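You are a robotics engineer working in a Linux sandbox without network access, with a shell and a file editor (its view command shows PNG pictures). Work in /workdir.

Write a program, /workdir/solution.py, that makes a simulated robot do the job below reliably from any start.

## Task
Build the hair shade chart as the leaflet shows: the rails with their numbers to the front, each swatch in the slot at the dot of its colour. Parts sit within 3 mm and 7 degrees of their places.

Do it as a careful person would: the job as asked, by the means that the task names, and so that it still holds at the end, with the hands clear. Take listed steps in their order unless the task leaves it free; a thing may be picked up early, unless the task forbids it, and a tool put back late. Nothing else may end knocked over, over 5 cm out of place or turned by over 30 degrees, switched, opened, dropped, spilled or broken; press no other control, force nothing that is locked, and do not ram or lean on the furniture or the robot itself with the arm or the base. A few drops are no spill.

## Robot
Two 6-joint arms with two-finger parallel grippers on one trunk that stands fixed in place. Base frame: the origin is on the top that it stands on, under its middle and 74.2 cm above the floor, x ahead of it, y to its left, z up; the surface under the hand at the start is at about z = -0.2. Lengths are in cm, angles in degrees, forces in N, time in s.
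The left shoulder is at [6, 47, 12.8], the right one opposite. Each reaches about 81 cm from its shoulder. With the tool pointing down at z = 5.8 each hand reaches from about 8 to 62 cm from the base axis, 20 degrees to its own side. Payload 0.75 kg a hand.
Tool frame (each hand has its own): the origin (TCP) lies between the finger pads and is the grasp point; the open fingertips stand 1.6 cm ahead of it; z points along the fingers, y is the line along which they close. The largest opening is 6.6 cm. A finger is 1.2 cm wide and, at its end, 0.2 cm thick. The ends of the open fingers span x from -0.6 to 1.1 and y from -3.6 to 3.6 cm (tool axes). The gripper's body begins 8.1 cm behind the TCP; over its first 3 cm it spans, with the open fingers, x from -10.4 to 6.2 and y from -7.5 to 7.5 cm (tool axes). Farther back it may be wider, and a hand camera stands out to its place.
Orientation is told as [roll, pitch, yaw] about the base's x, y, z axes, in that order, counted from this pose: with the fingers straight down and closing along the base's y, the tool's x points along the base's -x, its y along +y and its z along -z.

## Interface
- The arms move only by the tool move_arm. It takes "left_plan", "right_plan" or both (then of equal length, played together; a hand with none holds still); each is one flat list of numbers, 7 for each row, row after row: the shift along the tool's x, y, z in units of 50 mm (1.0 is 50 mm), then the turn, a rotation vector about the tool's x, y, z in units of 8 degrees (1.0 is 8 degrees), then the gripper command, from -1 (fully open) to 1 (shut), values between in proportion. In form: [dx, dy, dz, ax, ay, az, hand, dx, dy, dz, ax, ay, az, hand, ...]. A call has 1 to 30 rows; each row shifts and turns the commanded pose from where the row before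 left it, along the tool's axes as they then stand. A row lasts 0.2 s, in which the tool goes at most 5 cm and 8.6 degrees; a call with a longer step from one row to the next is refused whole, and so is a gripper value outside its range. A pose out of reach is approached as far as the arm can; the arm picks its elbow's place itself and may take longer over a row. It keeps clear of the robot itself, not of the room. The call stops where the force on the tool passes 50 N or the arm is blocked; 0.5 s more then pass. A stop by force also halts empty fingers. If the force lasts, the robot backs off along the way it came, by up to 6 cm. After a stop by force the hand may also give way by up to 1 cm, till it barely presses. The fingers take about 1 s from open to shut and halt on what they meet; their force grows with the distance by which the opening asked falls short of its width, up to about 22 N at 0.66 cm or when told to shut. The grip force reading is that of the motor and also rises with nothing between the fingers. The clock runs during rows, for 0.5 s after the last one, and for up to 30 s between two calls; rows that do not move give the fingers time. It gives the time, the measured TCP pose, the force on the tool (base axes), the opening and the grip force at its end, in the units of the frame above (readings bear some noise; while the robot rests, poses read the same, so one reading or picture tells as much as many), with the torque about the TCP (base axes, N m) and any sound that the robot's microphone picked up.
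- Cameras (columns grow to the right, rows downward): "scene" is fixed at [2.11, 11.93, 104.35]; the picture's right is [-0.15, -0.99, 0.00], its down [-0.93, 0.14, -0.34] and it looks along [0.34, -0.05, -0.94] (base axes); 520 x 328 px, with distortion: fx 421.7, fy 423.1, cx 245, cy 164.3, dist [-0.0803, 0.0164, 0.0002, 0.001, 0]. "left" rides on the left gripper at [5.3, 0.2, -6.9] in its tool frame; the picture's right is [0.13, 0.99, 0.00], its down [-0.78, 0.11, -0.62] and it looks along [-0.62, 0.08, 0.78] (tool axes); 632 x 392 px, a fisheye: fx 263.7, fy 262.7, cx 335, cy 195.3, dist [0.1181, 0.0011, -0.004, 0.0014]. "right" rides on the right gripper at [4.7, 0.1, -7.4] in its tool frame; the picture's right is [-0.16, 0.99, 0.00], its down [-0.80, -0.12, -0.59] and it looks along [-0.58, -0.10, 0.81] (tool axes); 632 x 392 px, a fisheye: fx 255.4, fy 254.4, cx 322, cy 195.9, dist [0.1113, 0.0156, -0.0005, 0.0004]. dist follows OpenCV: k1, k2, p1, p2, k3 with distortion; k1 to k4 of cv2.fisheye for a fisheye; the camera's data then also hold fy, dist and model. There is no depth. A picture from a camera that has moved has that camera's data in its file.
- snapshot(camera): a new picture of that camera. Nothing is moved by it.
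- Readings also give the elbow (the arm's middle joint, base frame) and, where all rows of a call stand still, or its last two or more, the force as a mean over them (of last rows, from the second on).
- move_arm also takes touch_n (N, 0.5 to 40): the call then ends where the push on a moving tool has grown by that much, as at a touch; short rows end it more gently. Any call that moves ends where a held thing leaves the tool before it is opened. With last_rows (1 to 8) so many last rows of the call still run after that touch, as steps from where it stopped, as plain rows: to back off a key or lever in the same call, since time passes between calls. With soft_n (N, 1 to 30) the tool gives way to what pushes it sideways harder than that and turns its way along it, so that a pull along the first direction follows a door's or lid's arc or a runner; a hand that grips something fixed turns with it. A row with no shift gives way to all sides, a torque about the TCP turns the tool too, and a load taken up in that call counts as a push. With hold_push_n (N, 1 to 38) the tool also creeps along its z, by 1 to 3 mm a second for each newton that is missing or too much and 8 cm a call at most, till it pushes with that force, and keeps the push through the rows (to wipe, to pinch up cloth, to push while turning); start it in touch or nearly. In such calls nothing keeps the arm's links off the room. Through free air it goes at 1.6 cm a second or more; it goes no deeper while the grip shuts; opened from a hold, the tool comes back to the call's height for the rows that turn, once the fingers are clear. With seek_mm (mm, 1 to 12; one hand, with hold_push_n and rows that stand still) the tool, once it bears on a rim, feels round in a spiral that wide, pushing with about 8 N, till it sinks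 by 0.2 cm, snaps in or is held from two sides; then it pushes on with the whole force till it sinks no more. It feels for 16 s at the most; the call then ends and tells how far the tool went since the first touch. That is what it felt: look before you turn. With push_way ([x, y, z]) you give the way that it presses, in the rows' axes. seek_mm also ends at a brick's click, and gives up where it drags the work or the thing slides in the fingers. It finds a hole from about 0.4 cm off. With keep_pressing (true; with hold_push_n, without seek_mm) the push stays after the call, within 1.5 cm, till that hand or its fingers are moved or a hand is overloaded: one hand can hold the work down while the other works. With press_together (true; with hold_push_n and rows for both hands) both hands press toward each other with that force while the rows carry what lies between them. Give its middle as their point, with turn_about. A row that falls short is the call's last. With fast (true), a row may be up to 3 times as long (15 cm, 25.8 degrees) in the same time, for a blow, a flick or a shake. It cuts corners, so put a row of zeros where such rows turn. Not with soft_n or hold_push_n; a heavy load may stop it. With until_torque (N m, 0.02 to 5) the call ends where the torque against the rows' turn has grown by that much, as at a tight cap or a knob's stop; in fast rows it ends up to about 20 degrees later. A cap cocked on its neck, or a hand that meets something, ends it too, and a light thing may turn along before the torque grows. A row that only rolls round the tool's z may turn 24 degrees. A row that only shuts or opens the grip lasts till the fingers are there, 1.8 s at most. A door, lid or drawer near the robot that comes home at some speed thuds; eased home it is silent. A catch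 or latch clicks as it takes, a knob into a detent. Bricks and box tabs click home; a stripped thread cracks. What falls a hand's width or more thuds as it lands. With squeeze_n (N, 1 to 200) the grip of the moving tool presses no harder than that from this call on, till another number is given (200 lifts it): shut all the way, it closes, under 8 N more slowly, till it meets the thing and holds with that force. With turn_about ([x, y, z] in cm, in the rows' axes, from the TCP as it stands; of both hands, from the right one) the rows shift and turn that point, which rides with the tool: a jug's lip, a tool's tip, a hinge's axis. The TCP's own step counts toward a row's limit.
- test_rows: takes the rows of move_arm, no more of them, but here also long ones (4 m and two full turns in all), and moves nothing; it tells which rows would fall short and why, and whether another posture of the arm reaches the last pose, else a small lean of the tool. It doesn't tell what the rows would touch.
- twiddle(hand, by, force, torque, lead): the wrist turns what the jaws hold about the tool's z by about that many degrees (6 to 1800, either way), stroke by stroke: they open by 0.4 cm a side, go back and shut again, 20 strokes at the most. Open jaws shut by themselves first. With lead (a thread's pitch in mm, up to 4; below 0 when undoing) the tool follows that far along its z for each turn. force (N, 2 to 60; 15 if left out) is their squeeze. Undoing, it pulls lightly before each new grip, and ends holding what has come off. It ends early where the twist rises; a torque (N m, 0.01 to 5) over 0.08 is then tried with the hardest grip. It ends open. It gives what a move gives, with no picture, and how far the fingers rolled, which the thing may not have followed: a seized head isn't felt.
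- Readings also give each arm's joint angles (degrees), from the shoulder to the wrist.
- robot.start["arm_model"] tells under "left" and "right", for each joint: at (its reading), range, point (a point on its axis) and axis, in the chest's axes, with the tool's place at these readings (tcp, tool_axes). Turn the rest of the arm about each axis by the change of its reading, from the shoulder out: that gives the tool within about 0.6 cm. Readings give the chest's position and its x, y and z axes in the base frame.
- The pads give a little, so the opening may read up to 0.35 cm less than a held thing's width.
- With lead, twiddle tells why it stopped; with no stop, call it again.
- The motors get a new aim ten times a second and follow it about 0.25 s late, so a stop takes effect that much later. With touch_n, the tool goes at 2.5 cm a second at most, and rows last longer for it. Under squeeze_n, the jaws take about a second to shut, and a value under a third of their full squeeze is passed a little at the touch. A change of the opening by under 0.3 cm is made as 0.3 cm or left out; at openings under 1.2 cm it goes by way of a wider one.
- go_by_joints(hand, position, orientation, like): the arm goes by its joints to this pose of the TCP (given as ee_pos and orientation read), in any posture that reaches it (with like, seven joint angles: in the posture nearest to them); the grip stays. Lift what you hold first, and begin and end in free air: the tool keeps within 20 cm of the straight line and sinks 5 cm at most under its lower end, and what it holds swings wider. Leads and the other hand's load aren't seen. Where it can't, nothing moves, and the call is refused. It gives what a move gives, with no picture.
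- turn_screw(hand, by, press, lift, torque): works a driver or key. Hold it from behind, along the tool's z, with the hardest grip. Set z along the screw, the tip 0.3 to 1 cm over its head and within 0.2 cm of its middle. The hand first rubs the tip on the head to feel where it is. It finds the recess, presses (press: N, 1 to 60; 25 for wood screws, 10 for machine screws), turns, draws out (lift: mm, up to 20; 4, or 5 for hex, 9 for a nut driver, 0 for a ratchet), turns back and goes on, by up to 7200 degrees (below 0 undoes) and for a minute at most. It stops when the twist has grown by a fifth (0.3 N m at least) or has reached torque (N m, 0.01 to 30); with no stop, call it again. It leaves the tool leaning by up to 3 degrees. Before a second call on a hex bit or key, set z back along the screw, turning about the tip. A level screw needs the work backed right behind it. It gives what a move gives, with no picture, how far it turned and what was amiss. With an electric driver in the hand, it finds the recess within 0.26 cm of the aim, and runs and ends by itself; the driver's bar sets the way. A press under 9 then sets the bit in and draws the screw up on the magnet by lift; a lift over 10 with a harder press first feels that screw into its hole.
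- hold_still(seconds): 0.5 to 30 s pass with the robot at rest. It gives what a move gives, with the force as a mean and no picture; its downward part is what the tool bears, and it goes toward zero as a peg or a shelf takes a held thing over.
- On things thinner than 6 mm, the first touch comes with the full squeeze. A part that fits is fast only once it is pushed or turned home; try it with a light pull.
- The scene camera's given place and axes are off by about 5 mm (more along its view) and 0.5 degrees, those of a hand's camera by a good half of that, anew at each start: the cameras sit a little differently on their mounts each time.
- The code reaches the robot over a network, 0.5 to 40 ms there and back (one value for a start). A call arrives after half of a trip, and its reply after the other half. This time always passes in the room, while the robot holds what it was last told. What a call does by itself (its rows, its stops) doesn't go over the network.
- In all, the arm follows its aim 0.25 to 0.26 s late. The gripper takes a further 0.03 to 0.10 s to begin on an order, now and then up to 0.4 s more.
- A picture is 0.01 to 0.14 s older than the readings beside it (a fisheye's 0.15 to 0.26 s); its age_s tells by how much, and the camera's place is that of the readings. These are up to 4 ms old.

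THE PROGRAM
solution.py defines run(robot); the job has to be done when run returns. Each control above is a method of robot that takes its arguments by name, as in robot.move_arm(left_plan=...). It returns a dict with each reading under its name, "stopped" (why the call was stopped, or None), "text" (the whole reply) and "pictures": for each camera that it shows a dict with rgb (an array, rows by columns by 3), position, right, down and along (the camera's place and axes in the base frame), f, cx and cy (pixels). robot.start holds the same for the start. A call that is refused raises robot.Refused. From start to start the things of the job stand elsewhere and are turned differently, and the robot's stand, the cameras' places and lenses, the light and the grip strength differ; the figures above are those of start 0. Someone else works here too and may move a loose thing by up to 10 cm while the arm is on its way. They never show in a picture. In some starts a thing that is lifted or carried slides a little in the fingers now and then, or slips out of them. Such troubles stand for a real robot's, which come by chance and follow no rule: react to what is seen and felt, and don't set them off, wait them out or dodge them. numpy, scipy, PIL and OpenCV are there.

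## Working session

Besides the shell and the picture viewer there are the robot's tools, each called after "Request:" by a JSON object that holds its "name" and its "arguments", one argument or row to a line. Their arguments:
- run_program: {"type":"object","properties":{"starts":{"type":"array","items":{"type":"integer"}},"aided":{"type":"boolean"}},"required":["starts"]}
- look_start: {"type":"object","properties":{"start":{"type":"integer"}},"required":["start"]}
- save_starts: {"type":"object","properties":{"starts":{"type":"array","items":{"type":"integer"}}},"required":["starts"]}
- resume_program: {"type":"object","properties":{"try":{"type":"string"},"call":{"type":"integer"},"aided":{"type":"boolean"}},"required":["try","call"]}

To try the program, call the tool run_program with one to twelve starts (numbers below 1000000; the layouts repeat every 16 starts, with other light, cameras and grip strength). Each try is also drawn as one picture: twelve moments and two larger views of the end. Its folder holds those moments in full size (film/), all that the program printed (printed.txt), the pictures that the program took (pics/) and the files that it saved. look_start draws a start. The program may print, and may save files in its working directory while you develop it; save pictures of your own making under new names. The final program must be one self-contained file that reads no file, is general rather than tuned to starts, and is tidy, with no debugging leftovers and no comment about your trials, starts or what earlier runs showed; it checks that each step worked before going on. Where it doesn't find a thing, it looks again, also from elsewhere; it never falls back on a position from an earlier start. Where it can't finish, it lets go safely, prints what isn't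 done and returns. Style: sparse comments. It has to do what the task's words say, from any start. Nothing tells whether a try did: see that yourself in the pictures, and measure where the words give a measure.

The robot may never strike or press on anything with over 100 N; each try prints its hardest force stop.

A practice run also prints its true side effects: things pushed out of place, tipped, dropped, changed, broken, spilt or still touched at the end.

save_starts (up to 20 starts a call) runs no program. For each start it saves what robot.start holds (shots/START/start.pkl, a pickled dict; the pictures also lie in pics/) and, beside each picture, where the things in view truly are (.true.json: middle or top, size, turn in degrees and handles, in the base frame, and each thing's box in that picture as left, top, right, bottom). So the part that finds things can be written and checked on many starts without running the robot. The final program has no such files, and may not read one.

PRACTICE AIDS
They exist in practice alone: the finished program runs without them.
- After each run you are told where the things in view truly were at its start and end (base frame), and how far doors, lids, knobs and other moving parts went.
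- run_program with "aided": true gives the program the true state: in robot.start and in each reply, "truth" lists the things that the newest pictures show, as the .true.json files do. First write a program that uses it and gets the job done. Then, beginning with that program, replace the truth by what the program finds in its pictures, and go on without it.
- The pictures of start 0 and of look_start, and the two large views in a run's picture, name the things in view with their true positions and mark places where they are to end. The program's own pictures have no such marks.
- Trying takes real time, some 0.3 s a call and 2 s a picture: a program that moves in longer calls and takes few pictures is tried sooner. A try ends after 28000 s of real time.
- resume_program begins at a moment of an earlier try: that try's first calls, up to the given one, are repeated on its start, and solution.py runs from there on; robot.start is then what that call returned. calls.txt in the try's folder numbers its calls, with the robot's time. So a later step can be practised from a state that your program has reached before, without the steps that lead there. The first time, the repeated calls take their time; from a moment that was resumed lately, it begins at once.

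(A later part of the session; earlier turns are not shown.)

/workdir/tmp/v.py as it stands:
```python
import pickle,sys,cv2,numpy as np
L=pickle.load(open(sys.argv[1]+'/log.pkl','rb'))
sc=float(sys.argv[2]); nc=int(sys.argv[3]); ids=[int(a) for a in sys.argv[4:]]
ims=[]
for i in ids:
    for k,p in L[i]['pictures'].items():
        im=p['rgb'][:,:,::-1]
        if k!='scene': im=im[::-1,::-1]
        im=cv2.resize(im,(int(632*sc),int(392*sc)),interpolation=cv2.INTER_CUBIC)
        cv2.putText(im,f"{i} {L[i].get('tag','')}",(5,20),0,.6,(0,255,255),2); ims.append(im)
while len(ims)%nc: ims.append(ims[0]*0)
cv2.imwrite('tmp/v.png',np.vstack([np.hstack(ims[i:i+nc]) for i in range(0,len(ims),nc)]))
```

```bash
cd /workdir && cat src/50_arm.py src/60_find.py
```

```text
# ---------------------------------------------------------------- the arms

REACH = 59.9
WOBBLE = np.array([0.025, 0.025, 0.04, 0.04, 0.04, 0.05]) * DEG
TRIM = np.array([0.2, 0.6, 0.8, 0.12, 0.25, 0.25]) * DEG


class Chain:
    """An arm's kinematics in the base frame. Joints: waist, shoulder, elbow, forearm, wrist, twist."""

    def __init__(self, start, name):
        model = start['arm_model'][name]
        shoulder, elbow, wrist = np.array(model['point'])[[1, 3, 5]]
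        self.shoulder = shoulder @ np.array(start['chest axes']) + start['chest position']
        self.upper, self.fore = np.linalg.norm(elbow - shoulder), np.linalg.norm(wrist - elbow)
        self.wrist = np.array(model['tool_axes']) @ (wrist - model['tcp'])

    def forward(self, q):
        upper = about_z(q[0]) @ about_y(q[1])
        fore = upper @ about_y(q[2])
        R = fore @ about_z(q[3]) @ about_y(q[4]) @ about_z(q[5])
        return pose(R, self.shoulder + self.upper * upper[:, 2] + self.fore * fore[:, 2] - R @ self.wrist)

    def inverse(self, T):
        v, a, b = apply(T, self.wrist) - self.shoulder, self.upper, self.fore
        waist, elbow = np.arctan2(v[1], v[0]), np.arccos(np.clip((v @ v - a * a - b * b) / (2 * a * b), -1, 1))
        shoulder = np.arctan2(np.hypot(v[0], v[1]), v[2]) - np.arctan2(b * np.sin(elbow), a + b * np.cos(elbow))
        R = (about_z(waist) @ about_y(shoulder + elbow)).T @ T[:3, :3]
        return np.array([waist, shoulder, elbow, np.arctan2(R[1, 2], R[0, 2]), np.arccos(np.clip(R[2, 2], -1, 1)),
                         np.arctan2(R[2, 1], -R[2, 0])])

    def stretch(self, T):
        return np.linalg.norm(apply(T, self.wrist) - self.shoulder)

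    def within_reach(self, T):
        out = apply(T, self.wrist) - self.shoulder
        return shift(unit(out) * min(0, REACH + 0.15 - np.linalg.norm(out))) @ T


def read_pose(position, orientation):
    return pose(Rotation.from_euler('xyz', orientation, degrees=True).as_matrix(), position) @ DOWN


class Arm:
    """Moves a hand to poses of the chart frame, allowing for the errors and the friction of its joints."""

    def __init__(self, world, name):
        self.world, self.robot, self.state, self.name = world, world.robot, world.state, name
        self.side = 1 if name == 'left' else -1
        self.chain = Chain(self.robot.start, name)
        self.offsets = self.state.add(np.array([1.0, 0.5, 0.6, 2.5, 2.0, 2.2]) * DEG)
        self.wobble = self.state.add(WOBBLE)
        self.bracket = self.state.add(spread(0.28, 0.28, 0.25, 0.25))
        self.block = np.r_[world.block, self.offsets, self.wobble, self.bracket]
        self.q, self.aim, self.grip, self.trim, self.shapes = np.zeros(6), None, -1.0, np.zeros((2, 6)), {}
        self.note(self.robot.start)
        self.mount = inv(self.chain.forward(self.q)) @ View(self.robot.start['pictures'][name]).read

    def note(self, reply):
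        self.gap, self.force = reply[self.name + '_finger_gap'], np.array(reply[self.name + '_wrist_force'])
        self.read(read_pose(reply[self.name + '_ee_pos'], reply[self.name + '_orientation']))

    def read(self, T):
        q = self.chain.inverse(T)
        self.state.renew(self.wobble, WOBBLE, np.exp(-np.abs(q - self.q).max() / (20 * DEG)))
        self.q = q

    def hand(self, q=None):
        x = self.state.x
        return self.world.from_base(self.chain.forward((self.q if q is None else q) + x[self.offsets] + x[self.wobble]))

    def joints_for(self, T):
        return self.chain.inverse(self.world.to_base(T)) - self.state.x[self.offsets] - self.state.x[self.wobble]

    def camera(self):
        return self.hand() @ scaled(self.mount @ from_twist(self.state.x[self.bracket]), self.world.scale())

    def fingers(self, gap=None):
        key = round(20 * (self.gap if gap is None else gap)) / 20, round(self.world.scale(), 2)
        if key not in self.shapes:
            self.shapes[key] = finger_shape(*key)
        return self.shapes[key]

    def body(self):
        key = round(self.world.scale(), 2)
        if key not in self.shapes:
            self.shapes[key] = body_shape(self.mount[:3, 3], key)
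        return self.shapes[key]

    def snapshot(self):
        time.sleep(0.3)
        view = View(self.robot.snapshot(camera=self.name)['pictures'][self.name])
        self.read(view.read @ inv(self.mount))
        return view

    def sight_fingers(self, views):
        """Finds the camera's place on the hand from the fingers, which stay dark in the brightest of many pictures."""
        view, state = self.snapshot(), self.state
        view.rgb = np.max([v.rgb for v in views + [view]], 0)
        rows, prior = finger_shape(self.gap, self.world.scale()).rows, state.x.copy()
        view.camera, edges = self.camera(), Edges(view, rows)
        A = -state.jacobian(self.camera, self.bracket)
        state.explain(A, lock_on([edges.project(self.hand())], A @ state.P @ A.T))
        for reach in (6, 4, 3, 2):
            view.camera = self.camera()
            P = state.solve(prior, [(edges.project(self.hand()).measure(reach), A)])
        if edges.found > 0.5 * edges.expected:
            state.P = P
        else:
            state.x = prior
        return edges

    def play(self, q):
        """How far each joint's command runs ahead of it while it turns backward (row 0) and forward (row 1)."""
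        load = 0.55 * np.sin(q[1]) + 0.45 * np.sin(q[1] + q[2])
        return self.trim + DEG * np.array([[-0.28, 0.2 - 2.7 * load, -1.1, -0.12, -0.38, -0.35],
                                           [0.28, 0.4 - 0.95 * load, 0.0, 0.12, 0.03, 0.35]])

    def jump(self, position, orientation):
        """Goes to a pose of the base frame, which also tells what the commanded pose is."""
        self.note(self.robot.go_by_joints(hand=self.name, position=[float(v) for v in position],
                                          orientation=[float(v) for v in orientation]))
        self.aim = read_pose(position, orientation)

    def send(self, aims, rest=1, **options):
        rows = []
        for aim in aims + [aims[-1] if aims else self.aim] * rest:
            step, self.aim = to_twist(inv(self.aim) @ aim), aim
            rows.append([*np.round(step[:3] / 5, 7), *np.round(step[3:] / DEG / 8, 7), self.grip])
        for i in range(0, len(rows), 30):
            reply = self.robot.move_arm(**{self.name + '_plan': np.ravel(rows[i:i + 30]).tolist()}, **options)
            self.note(reply)
            self.reply = reply
            if reply['stopped'] or np.linalg.norm((self.chain.forward(self.q) - aims[min(i + 29, len(aims) - 1)])[:3, 3]) > 4:
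                self.aim = self.chain.forward(self.q)
                raise Setback(f"the {self.name} arm was stopped ({reply['stopped']})")

    def learn(self, before, expected):
        """Corrects the play of the joints that were to turn or did turn."""
        lead = self.chain.inverse(self.aim) - self.q
        excess = (lead - self.play(self.q)) * [[-1], [1]]
        turned = np.array([before - self.q, self.q - before]) > 0.1 * DEG
        turned &= np.array([before - expected, expected - before]) > 0
        self.trim += 0.6 * np.where(turned | (excess > 0), excess, 0) * [[-1], [1]]
        self.trim = np.clip(self.trim, -TRIM, TRIM)

    def go(self, goal, speed=2.5):
        """Moves straight to a pose; the speed is in cm a row."""
        q = self.joints_for(goal)
        back, ahead = self.play(q)
        end = self.chain.forward(q + back + (ahead - back) * np.clip(0.5 + (q - self.q) / (0.3 * DEG), 0, 1))
        first, last = self.chain.inverse(self.aim), self.chain.inverse(self.chain.within_reach(end))
        n = int(np.ceil(max(np.linalg.norm((end - self.aim)[:3, 3]) / speed, np.linalg.norm(last - first) / (5 * DEG))))
        while True:
            aims = [self.chain.within_reach(pose(self.chain.forward(first + t * (last - first))[:3, :3],
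                                                 ((1 - t) * self.aim + t * end)[:3, 3]))
                    for t in (1 - np.cos(np.linspace(0, np.pi, n + 2))) / 2]
            steps = np.array([to_twist(inv(a) @ b) for a, b in zip(aims, aims[1:])])
            if np.linalg.norm(steps[:, :3], axis=1).max() < 4.8 and np.linalg.norm(steps[:, 3:], axis=1).max() < 8 * DEG:
                return self.send(aims[1:])
            n += 1

    def glide(self, point, by, pace=0.3):
        """Shifts a point that rides with the hand by a small way. The hand is not turned, as that makes it jitter."""
        command, local, start = self.chain.inverse(self.aim), apply(inv(self.hand()), point), self.q
        J = np.array([apply(self.hand(start + 1e-5 * e), local) - point for e in np.eye(6)]) * 1e5
        K = np.array([self.chain.inverse(shift(1e-3 * e) @ self.aim) - command for e in np.eye(3)]) * 1e3
        back, ahead = self.play(start)
        doubt = RANDOM.normal(size=(6, 1, 6)) * 0.04 * DEG
        doubt, best = np.concatenate([doubt, -doubt]), np.zeros(3)
        for size in (np.linalg.norm(by) + 0.5) * 0.55 ** np.arange(10):
            trials = np.vstack([np.zeros(3), RANDOM.normal(size=(400, 3)) * size])
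            aimed = self.chain.inverse(shift(best) @ self.aim) + trials @ K + doubt
            miss = (np.clip(start, aimed - ahead, aimed - back) - start) @ J - by
            cost = (miss ** 2 @ [1, 1, 0.3]).mean(0) + 1e-4 * ((best + trials) ** 2).sum(1)
            best = best + trials[cost.argmin()]
        n = int(np.ceil(np.linalg.norm(best) / pace + 0.01))
        self.send([self.chain.within_reach(shift(best * (i + 1) / n) @ self.aim) for i in range(n)])
        command = self.chain.inverse(self.aim)
        return start, np.clip(start, command - ahead, command - back)

    def open(self, gap, **options):
        self.grip = float(np.clip(1 - gap / 3.3, -1, 1))
        self.send([self.aim], 1, **options)


# ---------------------------------------------------------------- finding the things

RAIL_COLOURS = {'natural': (225, 205, 170), 'warm': (235, 185, 200), 'cool': (180, 205, 240)}
SHADES = {name: 0 for name in 'black brown gold beige white red orange yellow pink cream purple blue teal green grey'.split()}


def viewpoint(x, y, z, yaw=0, pitch=0):
    return shift((x, y, z)) @ turn(EZ, yaw) @ turn(EY, pitch) @ DOWN


def find_stand(world, arm):
    """Sets the chart frame on the large dark patch that the stand's edges fit."""
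    view, state = arm.snapshot(), world.state
    bright = np.clip(cv2.blur(view.rgb.mean(2), (3, 3)) / np.percentile(view.rgb, 75), 0.2, 0.55)
    free = open_pixels(view, [(finger_shape(arm.gap, 1.03), inv(arm.mount))])
    inside = [(x, y, z) for x, z in ((-6, 1.3), (-3.5, 1.3), (0, 3.3), (4, 5.3), (8, 6.8)) for y in range(-11, 12, 2)]
    around = [(-9.5, y, 0) for y in range(-12, 13, 2)] + [(x, y, 0) for x in range(-7, 4, 2) for y in (-14.3, 14.3)]
    places = flat_poses(np.arange(20, 48, 0.8), np.arange(-18, 22, 0.8), np.arange(-24, 25, 3))
    merit = 0
    for points, sign in ((inside, -1), (around, 1)):
        T = inv(view.read) @ places
        at = view.pixel(view.project(np.einsum('nij,kj->nki', T[:, :3, :3], np.array(points) * 0.97) + T[:, None, :3, 3]))
        merit += sign * np.where(free[at], bright[at], 0.375).mean(1)
    before, trials = (state.x.copy(), state.P.copy()), []
    for place in distinct(places, merit, 2.0, 4):
        world.origin, state.x, state.P = inv(shift(0.4 * EZ) @ place), before[0].copy(), before[1].copy()
        world.fuse(view, arm)
        trials.append((world.stand.match, world.origin, state.x, state.P))
    match, world.origin, state.x, state.P = max(trials, key=lambda trial: trial[0])
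    if match < 0.5:
        state.x, state.P = before
    return match >= 0.5


def flat_poses(xs, ys, yaws, lying=np.eye(4)):
    poses = np.array([turn(EZ, yaw) @ lying for yaw in yaws])[None].repeat(len(xs) * len(ys), 0)
    poses[:, :, :2, 3] += np.array(list(product(xs, ys)))[:, None]
    return poses.reshape(-1, 4, 4)


def distinct(poses, merit, apart, count):
    """The best poses, no two of them alike."""
    poses, kept = poses[np.argsort(-merit)[:200 * count]], []
    while len(poses) and len(kept) < count:
        kept.append(poses[0])
        change = poses - poses[0]
        poses = poses[(np.linalg.norm(change[:, :3, 3], axis=1) > apart) | (np.abs(change[:, :3, :3]).max((1, 2)) > 1.2)]
    return np.array(kept)


def open_pixels(view, screens):
    """The picture without what stands close before the lens, given in the camera's frame."""
    free = view.free.copy()
    for shape, T in screens:
        for frame in shape.frames:
            cv2.fillConvexPoly(free, cv2.convexHull(view.project(apply(T, frame)).astype(np.int32)), 0)
    return free > 0


def likeness(shape, poses, views, tolerance, share=1.0):
    """How well the pictures' edges fit the shape at each pose, to within so many cm."""
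    rows = shape.rows[RANDOM.random(len(shape.rows)) < share]
    good, total = np.zeros((2, len(poses)))
    for view, part in product(views, np.array_split(np.arange(len(poses)), len(poses) // 3000 + 1)):
        if view.beside_fingers is None:
            view.beside_fingers = open_pixels(view, [(s, inv(view.camera) @ T) for s, T in view.screens[:1]])
        T = inv(view.camera) @ poses[part]
        i, k = np.nonzero(facing(rows, -np.einsum('nij,ni->nj', T[:, :3, :3], T[:, :3, 3])))
        P = np.einsum('nij,nj->ni', T[i, :3, :3], rows[k, :3]) + T[i, :3, 3]
        uv = view.project(P)
        ok = view.beside_fingers[view.pixel(uv)]
        i, k, P, uv = i[ok], k[ok], P[ok], uv[ok]
        tangent, inward = (view.project(P + 0.1 * np.einsum('nij,nj->ni', T[i, :3, :3], rows[k, c:c + 3])) - uv
                           for c in (3, 6))
        d = view.chamfer(uv, across(tangent, inward), rows[k, 15])
        d /= np.maximum(1.8, tolerance * view.focal[0] / np.linalg.norm(P, axis=1))
        weight = np.minimum(np.linalg.norm(tangent, axis=1) * 2.5, 1)
        good[part] += np.bincount(i, weight / (1 + d ** 2), len(part))
        total[part] += np.bincount(i, weight, len(part))
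    return good / (total + 15 * share)


def improve(shape, poses, views, sigma, rounds=6, tries=14):
    """Lets each pose climb to the best fit near it; the moves are about the shape's middle."""
    middle, n = shape.frames[0].mean(0), len(poses)
    for size in 0.7 ** np.arange(rounds):
        moves = RANDOM.normal(size=(n * tries, 6)) * sigma * size
        moves[::tries] = 0
        trials = poses.repeat(tries, 0)
        turned = Rotation.from_rotvec(moves[:, 3:]).as_matrix() @ trials[:, :3, :3]
        trials[:, :3, 3] += moves[:, :3] + (trials[:, :3, :3] - turned) @ middle
        trials[:, :3, :3] = turned
        merit = likeness(shape, trials, views, sigma[0] * size).reshape(n, tries)
        poses = trials[np.arange(n) * tries + merit.argmax(1)]
    return poses[np.argsort(-merit.max(1))]


def fit(shape, T, views, screens, sigma):
    """Refines a pose in pictures whose cameras are known; also tells which part of its edges was found."""
    first, edges = T, [e for view in views for e in visible_edges(view, [(shape, T)], screens) if e]
    for reach in (4, 3, 2, 2):
        here = shift(T[:3, 3])
        A, moved = adjoint(here), to_twist(inv(here) @ T @ inv(first) @ here)
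        for e in edges:
            e.project(T).measure(reach)
        H = sum((A.T @ e.information @ A for e in edges), np.diag(sigma ** -2.0))
        T = here @ from_twist(np.linalg.solve(H, sum(A.T @ e.pull for e in edges) - moved / sigma ** 2)) @ inv(here) @ T
    return T, sum(e.found for e in edges) / (sum(e.expected for e in edges) + 8)


def depth_in(shape, points):
    """How deep each point lies in the shape; below zero, about how far outside."""
    return -np.min([(points @ planes[:, :3].T + planes[:, 3]).max(-1) for planes in shape.solids], 0)


def overlap(a, A, b, B):
    inner = np.vstack([0.7 * frame + 0.3 * frame.mean(0) for frame in a.frames])
    return depth_in(b, apply(inv(B) @ A, inner)).max() > 0


def scan(shape, poses, views, screens, step, yaw_step, count):
    """Poses of the shape that the pictures bear out, with their match, the best first and none overlapping."""
    poses = distinct(poses, likeness(shape, poses, views, 0.6 * step, 0.35), 1.5 * step, 12 + 8 * count)
    poses = improve(shape, poses, views, spread(0.5 * step, 0, 0, 0.5 * yaw_step))[:6 + 2 * count]
    found = []
    for T, match in sorted((fit(shape, T, views, screens, spread(0.3, 0.03, 0.3, 10)) for T in poses), key=lambda f: -f[1]):
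        if not any(overlap(shape, T, shape, other) for other, _ in found):
            found.append((T, match))
    return found


def survey(world):
    left, right = world.arms
    right.jump((24, -30, 26), (0, 0, 0))
    for x, y in ((27, 7), (22, 14), (24, 1), (32, 12)):
        left.jump((x, y, 25), (0, 0, 0))
        if find_stand(world, left):
            break
    else:
        raise Setback('the stand was not found')
    views = {}
    for arm, stops in ((left, [(-6, 12, 22, -30), (-2, 14, 21, -80), (0, 31, 21, -90), (-8, 32, 20, -40), (-12, 29, 19), (-3, 24, 21, 10)]),
                       (right, [(-8, -18, 23, 20), (-2, -16, 19, 80), (0, -32, 20, 85), (-9, -36, 18, 30), (-12, -28, 18), (-4, -23, 19, -15), (2, -30, 19)])):
        views[arm] = []
        for stop in stops:
            arm.go(viewpoint(*stop))
            views[arm].append(world.look(arm))
        arm.sight_fingers(views[arm])
    return views
```

```bash
cd /workdir && for f in dev/mk.sh dev/debug.py dev/lib.py dev/v.py dev/x1.py; do echo "=== $f"; cat $f; done
```

```text
=== dev/mk.sh
#!/bin/bash
cd /workdir; cat src/*.py dev/debug.py "$@" > solution.py; python3 -c "exec(open('solution.py').read())"
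=== dev/debug.py

# ---- development only
import pickle, traceback, os
np.set_printoptions(precision=2,suppress=True,linewidth=200,floatmode='fixed',sign=' ')
TAPE=[]; LOGF=[None]; NLOOK=[0]; OUT=['.']; CLOCK=[0,0]
def log(*a):
    if LOGF[0] is None: LOGF[0]=open(OUT[0]+'/log.txt','w')
    print('[%d]'%CLOCK[1],*[('%.2f'%v if isinstance(v,(float,np.floating)) else v) for v in a],file=LOGF[0],flush=True)
class Rec:
    def __init__(s,r): s.r=r; s.start=r.start; s.Refused=r.Refused; TAPE.append(('start',{},s.pack(r.start)))
    def pack(s,r):
        d=dict(r); d['pictures']={k:{**v,'rgb':cv2.imencode('.png',v['rgb'])[1]} for k,v in (r.get('pictures') or {}).items()}; return d
    def __getattr__(s,n):
        def f(**k):
            CLOCK[1]+=1
            r=getattr(s.r,n)(**k); TAPE.append((n,k,s.pack(r))); CLOCK[0]=r.get('time_s',CLOCK[0])
            extra=[l for l in r['text'].split('\n') if not l.startswith(('time_s','left_','right_','chest','left joints allow','right joints allow'))]
            if n!='snapshot' and (r['stopped'] or extra): log('REPLY',n,r['stopped'],' | '.join(extra)[:400])
            return r
        return f
def draw(view, edges, sc=1.5, text=''):
    im=cv2.resize(np.clip(view.rgb,0,255).astype(np.uint8)[::-1,::-1,::-1],None,fx=sc,fy=sc,interpolation=cv2.INTER_CUBIC)
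    for e in edges:
        ok=getattr(e,'ok',np.ones(len(e.uv)))
        for u,n,o in zip((view.size-1-e.uv+.5)*sc-.5,e.normal,ok):
            t=n[::-1]*[1,-1]*1.5
            cv2.line(im,tuple(np.rint((u-t)*16).astype(int)),tuple(np.rint((u+t)*16).astype(int)),(0,255,0) if o>.3 else (0,0,255),1,cv2.LINE_AA,4)
    cv2.putText(im,text,(5,20),0,.6,(0,255,255),2)
    return im
_look=World.look
def _dlook(s,arm):
    t=time.process_time(); v=_look(s,arm); n=CLOCK[1]
    cv2.imwrite(OUT[0]+'/v%04d.jpg'%n,draw(v,v.edges.values(),1.5,'%d %s'%(n,arm.name)),[1,88])
    log('look',arm.name,'stand %.2f'%s.stand.match,*['%s %.2f/%d'%(t.name.split()[0],t.match,t.seen) for t in s.known() if t is not s.stand and (t.holder or (t.seen>12 and t.match<.5))])
    return v
World.look=_dlook
def wrap(main):
    def run(robot):
        t=time.time()
        try: main(Rec(robot))
        except Exception: log(traceback.format_exc()); print(traceback.format_exc()[-600:])
        finally: pickle.dump(TAPE,open('tape.pkl','wb')); log('real %.0f cpu %.0f'%(time.time()-t,time.process_time()))
    return run
=== dev/lib.py
import glob, pickle, json, sys
for _f in sorted(glob.glob('/workdir/src/*.py'))+['/workdir/dev/debug.py']:
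    exec(compile(open(_f).read(), _f, 'exec'))
OUT[0]='/workdir/tmp/out'; os.makedirs(OUT[0],exist_ok=True); LOGF[0]=sys.stdout
time.sleep=lambda s:None
def unpack(r):
    d=dict(r); d['pictures']={k:{**v,'rgb':cv2.imdecode(v['rgb'],1)} for k,v in r['pictures'].items()}; return d
class Replay:
    class Refused(Exception): pass
    def __init__(s,run): s.tape=pickle.load(open(f'/workdir/runs/{run}/tape.pkl','rb')); s.start=unpack(s.tape[0][2]); s.i=0; s.last=s.start
    def __getattr__(s,n):
        def f(**k):
            while s.i+1<len(s.tape) and s.tape[s.i+1][0]!='snapshot': s.i+=1; s.last=s.tape[s.i][2]
            if n!='snapshot': return s.last
            s.i+=1; CLOCK[1]=s.i; return unpack(s.tape[s.i][2])
        return f
def sheet(ims,nc=2,name='/workdir/tmp/v.png'):
    ims=list(ims)
    while len(ims)%nc: ims.append(ims[0]*0)
    cv2.imwrite(name,np.vstack([np.hstack(ims[i:i+nc]) for i in range(0,len(ims),nc)]))
=== dev/v.py
import sys,cv2,numpy as np
d=sys.argv[1]; d=d if '/' in d else 'runs/'+d; mode=sys.argv[2]; nc=int(sys.argv[3])
ims=[cv2.imread('/workdir/%s/v%04d.jpg'%(d,int(i))) for i in sys.argv[4:]]
if mode=='c':
    for im in ims: im[150:175,270:400]=im[:25,:130]
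    ims=[im[150:,270:690] for im in ims]
else: ims=[cv2.resize(im,None,fx=float(mode),fy=float(mode),interpolation=cv2.INTER_AREA) for im in ims]
while len(ims)%nc: ims.append(ims[0]*0)
cv2.imwrite('/workdir/tmp/v.png',np.vstack([np.hstack(ims[i:i+nc]) for i in range(0,len(ims),nc)]))
=== dev/x1.py
def main(robot):
    w=World(robot); survey(w)
run=wrap(main)
```

View /workdir/start0/pics/000_scene.png

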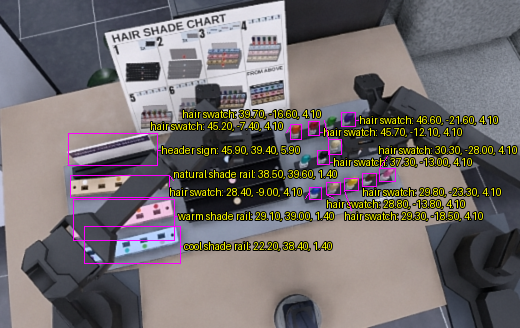

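Request:
{"name": "run_program", "arguments": {
  "starts": [0,1,2,3,8],
  "aided": true
}}

```text
start 0: the program ran to its end; ended at 50 s after 31 calls; force stops 0; side effects: none; picture: runs/008_start0/film.png
truly, at the start (base frame, cm): header sign middle [45.9, 39.4, 5.9], turned 96.0 degrees; natural shade rail middle [38.5, 39.6, 1.4], turned 88.0 degrees; hair swatch middle [37.3, -13.0, 4.1], turned 96.0 degrees; hair swatch middle [29.8, -23.3, 4.1], turned -84.0 degrees; hair swatch middle [38.2, -22.5, 4.1], turned 90.0 degrees; hair swatch middle [28.8, -13.8, 4.1], turned -84.0 degrees; hair swatch middle [38.7, -27.2, 4.1], turned -84.0 degrees; warm shade rail middle [29.1, 39.0, 1.4], turned 96.0 degrees; hair swatch middle [45.7, -12.1, 4.1], turned 96.0 degrees; hair swatch middle [45.2, -7.4, 4.1], turned 96.0 degrees; hair swatch middle [29.3, -18.5, 4.1], turned -84.0 degrees; hair swatch middle [30.3, -28.0, 4.1], turned -84.0 degrees; hair swatch middle [39.7, -16.6, 4.1], turned 94.0 degrees; cool shade rail middle [22.2, 38.4, 1.4], turned -84.0 degrees; hair swatch middle [46.6, -21.6, 4.1], turned 96.0 degrees; hair swatch middle [28.4, -9.0, 4.1], turned -84.0 degrees
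truly, at the end (base frame, cm): header sign middle [45.9, 39.4, 5.9], turned 96.0 degrees; natural shade rail middle [38.5, 39.6, 1.4], turned 88.0 degrees; hair swatch middle [37.3, -13.0, 4.1], turned 96.0 degrees; hair swatch middle [29.8, -23.3, 4.1], turned -84.0 degrees; hair swatch middle [38.2, -22.5, 4.1], turned 90.0 degrees; hair swatch middle [28.8, -13.8, 4.1], turned -84.0 degrees; hair swatch middle [38.7, -27.2, 4.1], turned -84.0 degrees; warm shade rail middle [29.1, 39.0, 1.4], turned 96.0 degrees; hair swatch middle [45.7, -12.1, 4.1], turned 96.0 degrees; hair swatch middle [45.2, -7.4, 4.1], turned 96.0 degrees; hair swatch middle [29.3, -18.5, 4.1], turned -84.0 degrees; hair swatch middle [30.3, -28.0, 4.1], turned -84.0 degrees; hair swatch middle [39.7, -16.6, 4.1], turned 94.0 degrees; cool shade rail middle [22.2, 38.4, 1.4], turned -84.0 degrees; hair swatch middle [46.6, -21.6, 4.1], turned 96.0 degrees; hair swatch middle [28.4, -9.0, 4.1], turned -84.0 degrees

start 1: the program ran to its end; ended at 49 s after 31 calls; force stops 0; side effects: none; picture: runs/008_start1/film.png
truly, at the start (base frame, cm): header sign middle [43.7, 38.6, 5.3], turned 96.0 degrees; natural shade rail middle [37.5, 38.1, 0.9], turned 106.0 degrees; hair swatch middle [37.5, -18.3, 3.5], turned 96.0 degrees; hair swatch middle [29.7, -23.7, 3.5], turned -84.0 degrees; hair swatch middle [40.5, -25.5, 3.5], turned -110.0 degrees; hair swatch middle [28.8, -14.4, 3.5], turned -84.0 degrees; hair swatch middle [45.2, -12.8, 3.5], turned 96.0 degrees; warm shade rail middle [30.4, 37.5, 0.9], turned 98.0 degrees; hair swatch middle [48.6, -25.6, 3.5], turned 89.0 degrees; hair swatch middle [37.9, -22.9, 3.5], turned -84.0 degrees; hair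 swatch middle [29.2, -19.0, 3.5], turned -84.0 degrees; hair swatch middle [30.1, -28.3, 3.5], turned -84.0 degrees; hair swatch middle [36.6, -9.0, 3.5], turned 96.0 degrees; cool shade rail middle [22.4, 36.6, 0.9], turned -84.0 degrees; hair swatch middle [46.1, -22.1, 3.5], turned -84.0 degrees; hair swatch middle [28.3, -9.8, 3.5], turned -84.0 degrees
truly, at the end (base frame, cm): header sign middle [43.7, 38.6, 5.3], turned 96.0 degrees; natural shade rail middle [37.5, 38.1, 0.9], turned 106.0 degrees; hair swatch middle [37.5, -18.3, 3.5], turned 96.0 degrees; hair swatch middle [29.7, -23.7, 3.5], turned -84.0 degrees; hair swatch middle [40.5, -25.5, 3.5], turned -110.0 degrees; hair swatch middle [28.8, -14.4, 3.5], turned -84.0 degrees; hair swatch middle [45.2, -12.8, 3.5], turned 96.0 degrees; warm shade rail middle [30.4, 37.5, 0.9], turned 98.0 degrees; hair swatch middle [48.6, -25.6, 3.5], turned 89.0 degrees; hair swatch middle [37.9, -22.9, 3.5], turned -84.0 degrees; hair swatch middle [29.2, -19.0, 3.5], turned -84.0 degrees; hair swatch middle [30.1, -28.3, 3.5], turned -84.0 degrees; hair swatch middle [36.6, -9.0, 3.5], turned 96.0 degrees; cool shade rail middle [22.4, 36.6, 0.9], turned -84.0 degrees; hair swatch middle [46.1, -22.1, 3.5], turned -84.0 degrees; hair swatch middle [28.3, -9.8, 3.5], turned -84.0 degrees

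start 2: the program ran to its end; ended at 48 s after 31 calls; force stops 0; side effects: none; picture: runs/008_start2/film.png
truly, at the start (base frame, cm): header sign middle [42.6, 32.9, 5.3], turned 96.0 degrees; natural shade rail middle [30.5, 30.5, 0.9], turned 96.0 degrees; hair swatch middle [41.0, -33.5, 3.5], turned 97.0 degrees; hair swatch middle [32.0, -29.8, 3.5], turned -83.0 degrees; hair swatch middle [39.2, -19.3, 3.5], turned -83.0 degrees; hair swatch middle [30.8, -20.4, 3.5], turned -83.0 degrees; hair swatch middle [44.8, -14.1, 3.5], turned 98.0 degrees; warm shade rail middle [36.6, 33.1, 0.9], turned 97.0 degrees; hair swatch middle [38.6, -14.6, 3.5], turned 97.0 degrees; hair swatch middle [38.1, -27.9, 3.5], turned -90.0 degrees; hair swatch middle [31.4, -25.1, 3.5], turned -83.0 degrees; hair swatch middle [32.6, -34.5, 3.5], turned -83.0 degrees; hair swatch middle [47.5, -18.3, 3.5], turned -83.0 degrees; cool shade rail middle [22.8, 31.4, 0.9], turned -83.0 degrees; hair swatch middle [47.2, -33.9, 3.5], turned 87.0 degrees; hair swatch middle [30.2, -15.7, 3.5], turned -83.0 degrees
truly, at the end (base frame, cm): header sign middle [42.6, 32.9, 5.3], turned 96.0 degrees; natural shade rail middle [30.5, 30.5, 0.9], turned 96.0 degrees; hair swatch middle [41.0, -33.5, 3.5], turned 97.0 degrees; hair swatch middle [32.0, -29.8, 3.5], turned -83.0 degrees; hair swatch middle [39.2, -19.3, 3.5], turned -83.0 degrees; hair swatch middle [30.8, -20.4, 3.5], turned -83.0 degrees; hair swatch middle [44.8, -14.1, 3.5], turned 98.0 degrees; warm shade rail middle [36.6, 33.1, 0.9], turned 97.0 degrees; hair swatch middle [38.6, -14.6, 3.5], turned 97.0 degrees; hair swatch middle [38.1, -27.9, 3.5], turned -90.0 degrees;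 hair swatch middle [31.4, -25.1, 3.5], turned -83.0 degrees; hair swatch middle [32.6, -34.5, 3.5], turned -83.0 degrees; hair swatch middle [47.5, -18.3, 3.5], turned -83.0 degrees; cool shade rail middle [22.8, 31.4, 0.9], turned -83.0 degrees; hair swatch middle [47.2, -33.9, 3.5], turned 87.0 degrees; hair swatch middle [30.2, -15.7, 3.5], turned -83.0 degrees

start 3: the program ran to its end; ended at 46 s after 31 calls; force stops 0; side effects: none; picture: runs/008_start3/film.png
truly, at the start (base frame, cm): header sign middle [36.7, 26.9, 5.1], turned 102.0 degrees; natural shade rail middle [31.2, 24.8, 0.9], turned 93.0 degrees; hair swatch middle [37.3, -28.6, 3.4], turned 102.0 degrees; hair swatch middle [30.4, -34.7, 3.4], turned -78.0 degrees; hair swatch middle [35.3, -19.8, 3.4], turned 102.0 degrees; hair swatch middle [28.5, -25.9, 3.4], turned -78.0 degrees; hair swatch middle [39.2, -37.5, 3.4], turned 102.0 degrees; warm shade rail middle [22.9, 23.8, 0.9], turned 102.0 degrees; hair swatch middle [44.7, -36.0, 3.4], turned 108.0 degrees; hair swatch middle [44.1, -22.5, 3.4], turned -78.0 degrees; hair swatch middle [29.4, -30.3, 3.4], turned -78.0 degrees; hair swatch middle [31.4, -39.2, 3.4], turned -78.0 degrees; hair swatch middle [46.1, -31.3, 3.4], turned -79.0 degrees; cool shade rail middle [16.4, 22.4, 0.9], turned -78.0 degrees; hair swatch middle [36.3, -24.2, 3.4], turned 102.0 degrees; hair swatch middle [27.5, -21.5, 3.4], turned -78.0 degrees
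truly, at the end (base frame, cm): header sign middle [36.7, 26.9, 5.1], turned 102.0 degrees; natural shade rail middle [31.2, 24.8, 0.9], turned 93.0 degrees; hair swatch middle [37.3, -28.6, 3.4], turned 102.0 degrees; hair swatch middle [30.4, -34.7, 3.4], turned -78.0 degrees; hair swatch middle [35.3, -19.8, 3.4], turned 102.0 degrees; hair swatch middle [28.5, -25.9, 3.4], turned -78.0 degrees; hair swatch middle [39.2, -37.5, 3.4], turned 102.0 degrees; warm shade rail middle [22.9, 23.8, 0.9], turned 102.0 degrees; hair swatch middle [44.7, -36.0, 3.4], turned 108.0 degrees; hair swatch middle [44.1, -22.5, 3.4], turned -78.0 degrees; hair swatch middle [29.4, -30.3, 3.4], turned -78.0 degrees; hair swatch middle [31.4, -39.2, 3.4], turned -78.0 degrees; hair swatch middle [46.1, -31.3, 3.4], turned -79.0 degrees; cool shade rail middle [16.4, 22.4, 0.9], turned -78.0 degrees; hair swatch middle [36.3, -24.2, 3.4], turned 102.0 degrees; hair swatch middle [27.5, -21.5, 3.4], turned -78.0 degrees

start 8: the program ran to its end; ended at 49 s after 31 calls; force stops 0; side effects: none; picture: runs/008_start8/film.png
truly, at the start (base frame, cm): header sign middle [47.5, 28.2, 5.4], turned 84.0 degrees; natural shade rail middle [32.7, 29.8, 0.9], turned 84.0 degrees; hair swatch middle [28.6, -16.6, 3.6], turned -105.0 degrees; hair swatch middle [20.8, -31.0, 3.6], turned -96.0 degrees; hair swatch middle [29.6, -27.1, 3.6], turned 88.0 degrees; hair swatch middle [21.8, -21.5, 3.6], turned -96.0 degrees; hair swatch middle [27.0, -30.6, 3.6], turned -85.0 degrees; warm shade rail middle [39.5, 30.0, 0.9], turned 90.0 degrees; hair swatch middle [37.5, -32.7, 3.6], turned -96.0 degrees; hair swatch middle [28.6, -36.6, 3.6], turned -96.0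 degrees; hair swatch middle [21.3, -26.2, 3.6], turned -96.0 degrees; hair swatch middle [20.3, -35.7, 3.6], turned -96.0 degrees; hair swatch middle [35.9, -27.0, 3.6], turned 76.0 degrees; cool shade rail middle [25.9, 30.5, 0.9], turned -96.0 degrees; hair swatch middle [37.0, -37.5, 3.6], turned -93.0 degrees; hair swatch middle [22.3, -16.8, 3.6], turned -96.0 degrees
truly, at the end (base frame, cm): header sign middle [47.5, 28.2, 5.4], turned 84.0 degrees; natural shade rail middle [32.7, 29.8, 0.9], turned 84.0 degrees; hair swatch middle [28.6, -16.6, 3.6], turned -105.0 degrees; hair swatch middle [20.8, -31.0, 3.6], turned -96.0 degrees; hair swatch middle [29.6, -27.1, 3.6], turned 88.0 degrees; hair swatch middle [21.8, -21.5, 3.6], turned -96.0 degrees; hair swatch middle [27.0, -30.6, 3.6], turned -85.0 degrees; warm shade rail middle [39.5, 30.0, 0.9], turned 90.0 degrees; hair swatch middle [37.5, -32.7, 3.6], turned -96.0 degrees; hair swatch middle [28.6, -36.6, 3.6], turned -96.0 degrees; hair swatch middle [21.3, -26.2, 3.6], turned -96.0 degrees; hair swatch middle [20.3, -35.7, 3.6], turned -96.0 degrees; hair swatch middle [35.9, -27.0, 3.6], turned 76.0 degrees; cool shade rail middle [25.9, 30.5, 0.9], turned -96.0 degrees; hair swatch middle [37.0, -37.5, 3.6], turned -93.0 degrees; hair swatch middle [22.3, -16.8, 3.6], turned -96.0 degrees
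```

```bash
cd /workdir && cat runs/008_start0/log.txt; cat runs/008_start8/log.txt; tail -n 3 runs/008_start[123]/log.txt; ls runs/008_start0; python3 dev/v.py 008_start0 0.6 3 5 7 9 11 13 15
```

```text
[5] look left stand 0.89
[7] look left stand 0.85
[9] look left stand 0.80
[11] look left stand 0.77
[13] look left stand 0.69
[15] look left stand 0.89
[18] look right stand 0.81
[20] look right stand 0.84
[22] look right stand 0.77
[24] look right stand 0.72
[26] look right stand 0.74
[28] look right stand 0.84
[30] look right stand 0.81
[31] real 57 cpu 3
[5] look left stand 0.87
[7] look left stand 0.85
[9] look left stand 0.72
[11] look left stand 0.72
[13] look left stand 0.68
[15] look left stand 0.79
[18] look right stand 0.77
[20] look right stand 0.77
[22] look right stand 0.77
[24] look right stand 0.72
[26] look right stand 0.65
[28] look right stand 0.74
[30] look right stand 0.78
[31] real 59 cpu 2
==> runs/008_start1/log.txt <==
[28] look right stand 0.81
[30] look right stand 0.78
[31] real 57 cpu 3

==> runs/008_start2/log.txt <==
[28] look right stand 0.81
[30] look right stand 0.78
[31] real 56 cpu 3

==> runs/008_start3/log.txt <==
[28] look right stand 0.88
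[30] look right stand 0.81
[31] real 52 cpu 3
calls.txt
film
film.png
log.txt
pics
printed.txt
solution.py
tape.pkl
v0005.jpg
v0007.jpg
v0009.jpg
v0011.jpg
v0013.jpg
v0015.jpg
v0018.jpg
v0020.jpg
v0022.jpg
v0024.jpg
v0026.jpg
v0028.jpg
v0030.jpg
```

View /workdir/tmp/v.png

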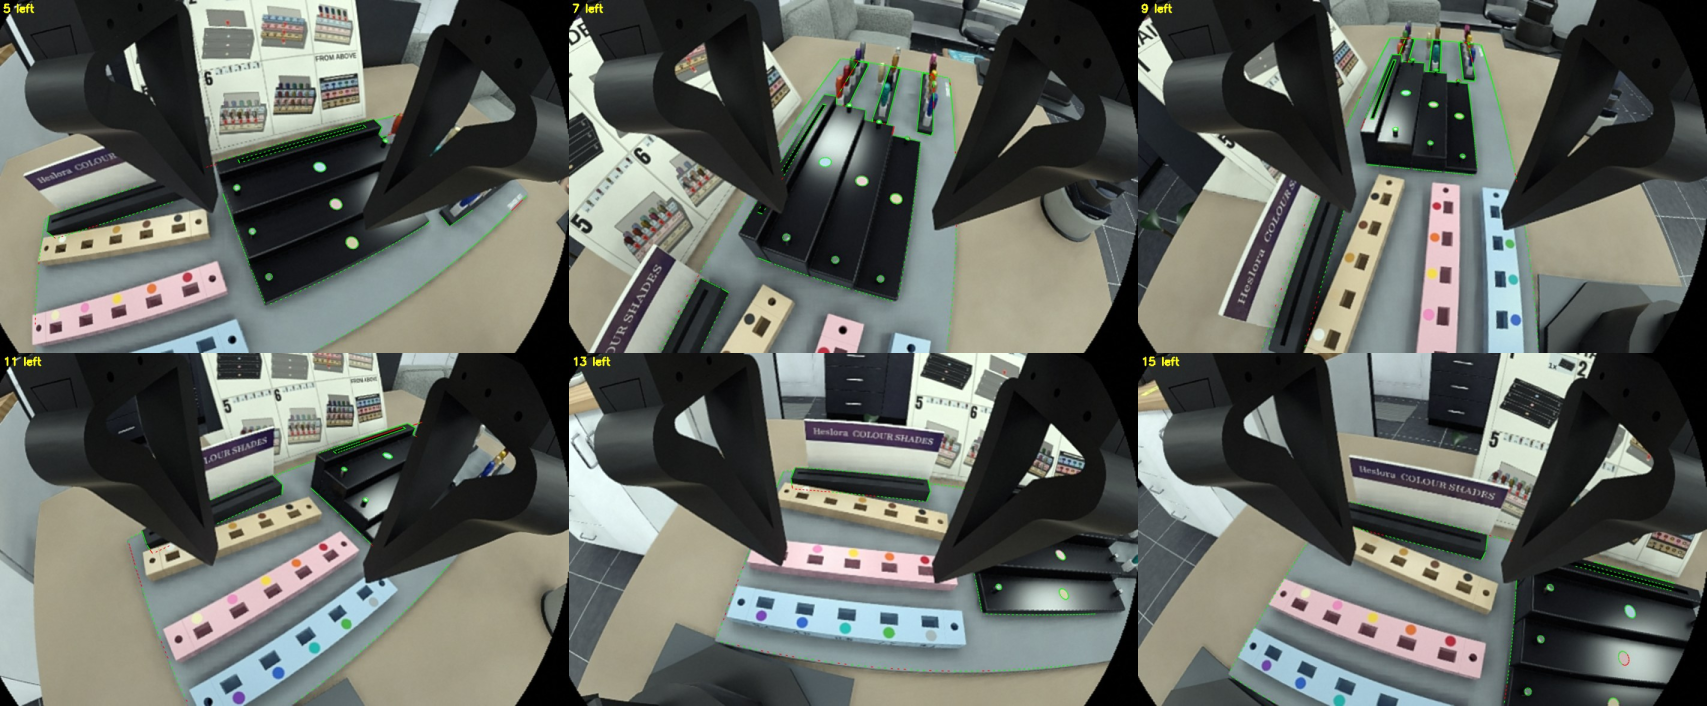

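```bash
cd /workdir && python3 dev/v.py 008_start1 0.7 3 18 20 22 24 26 28
```

```text
(no output)
```

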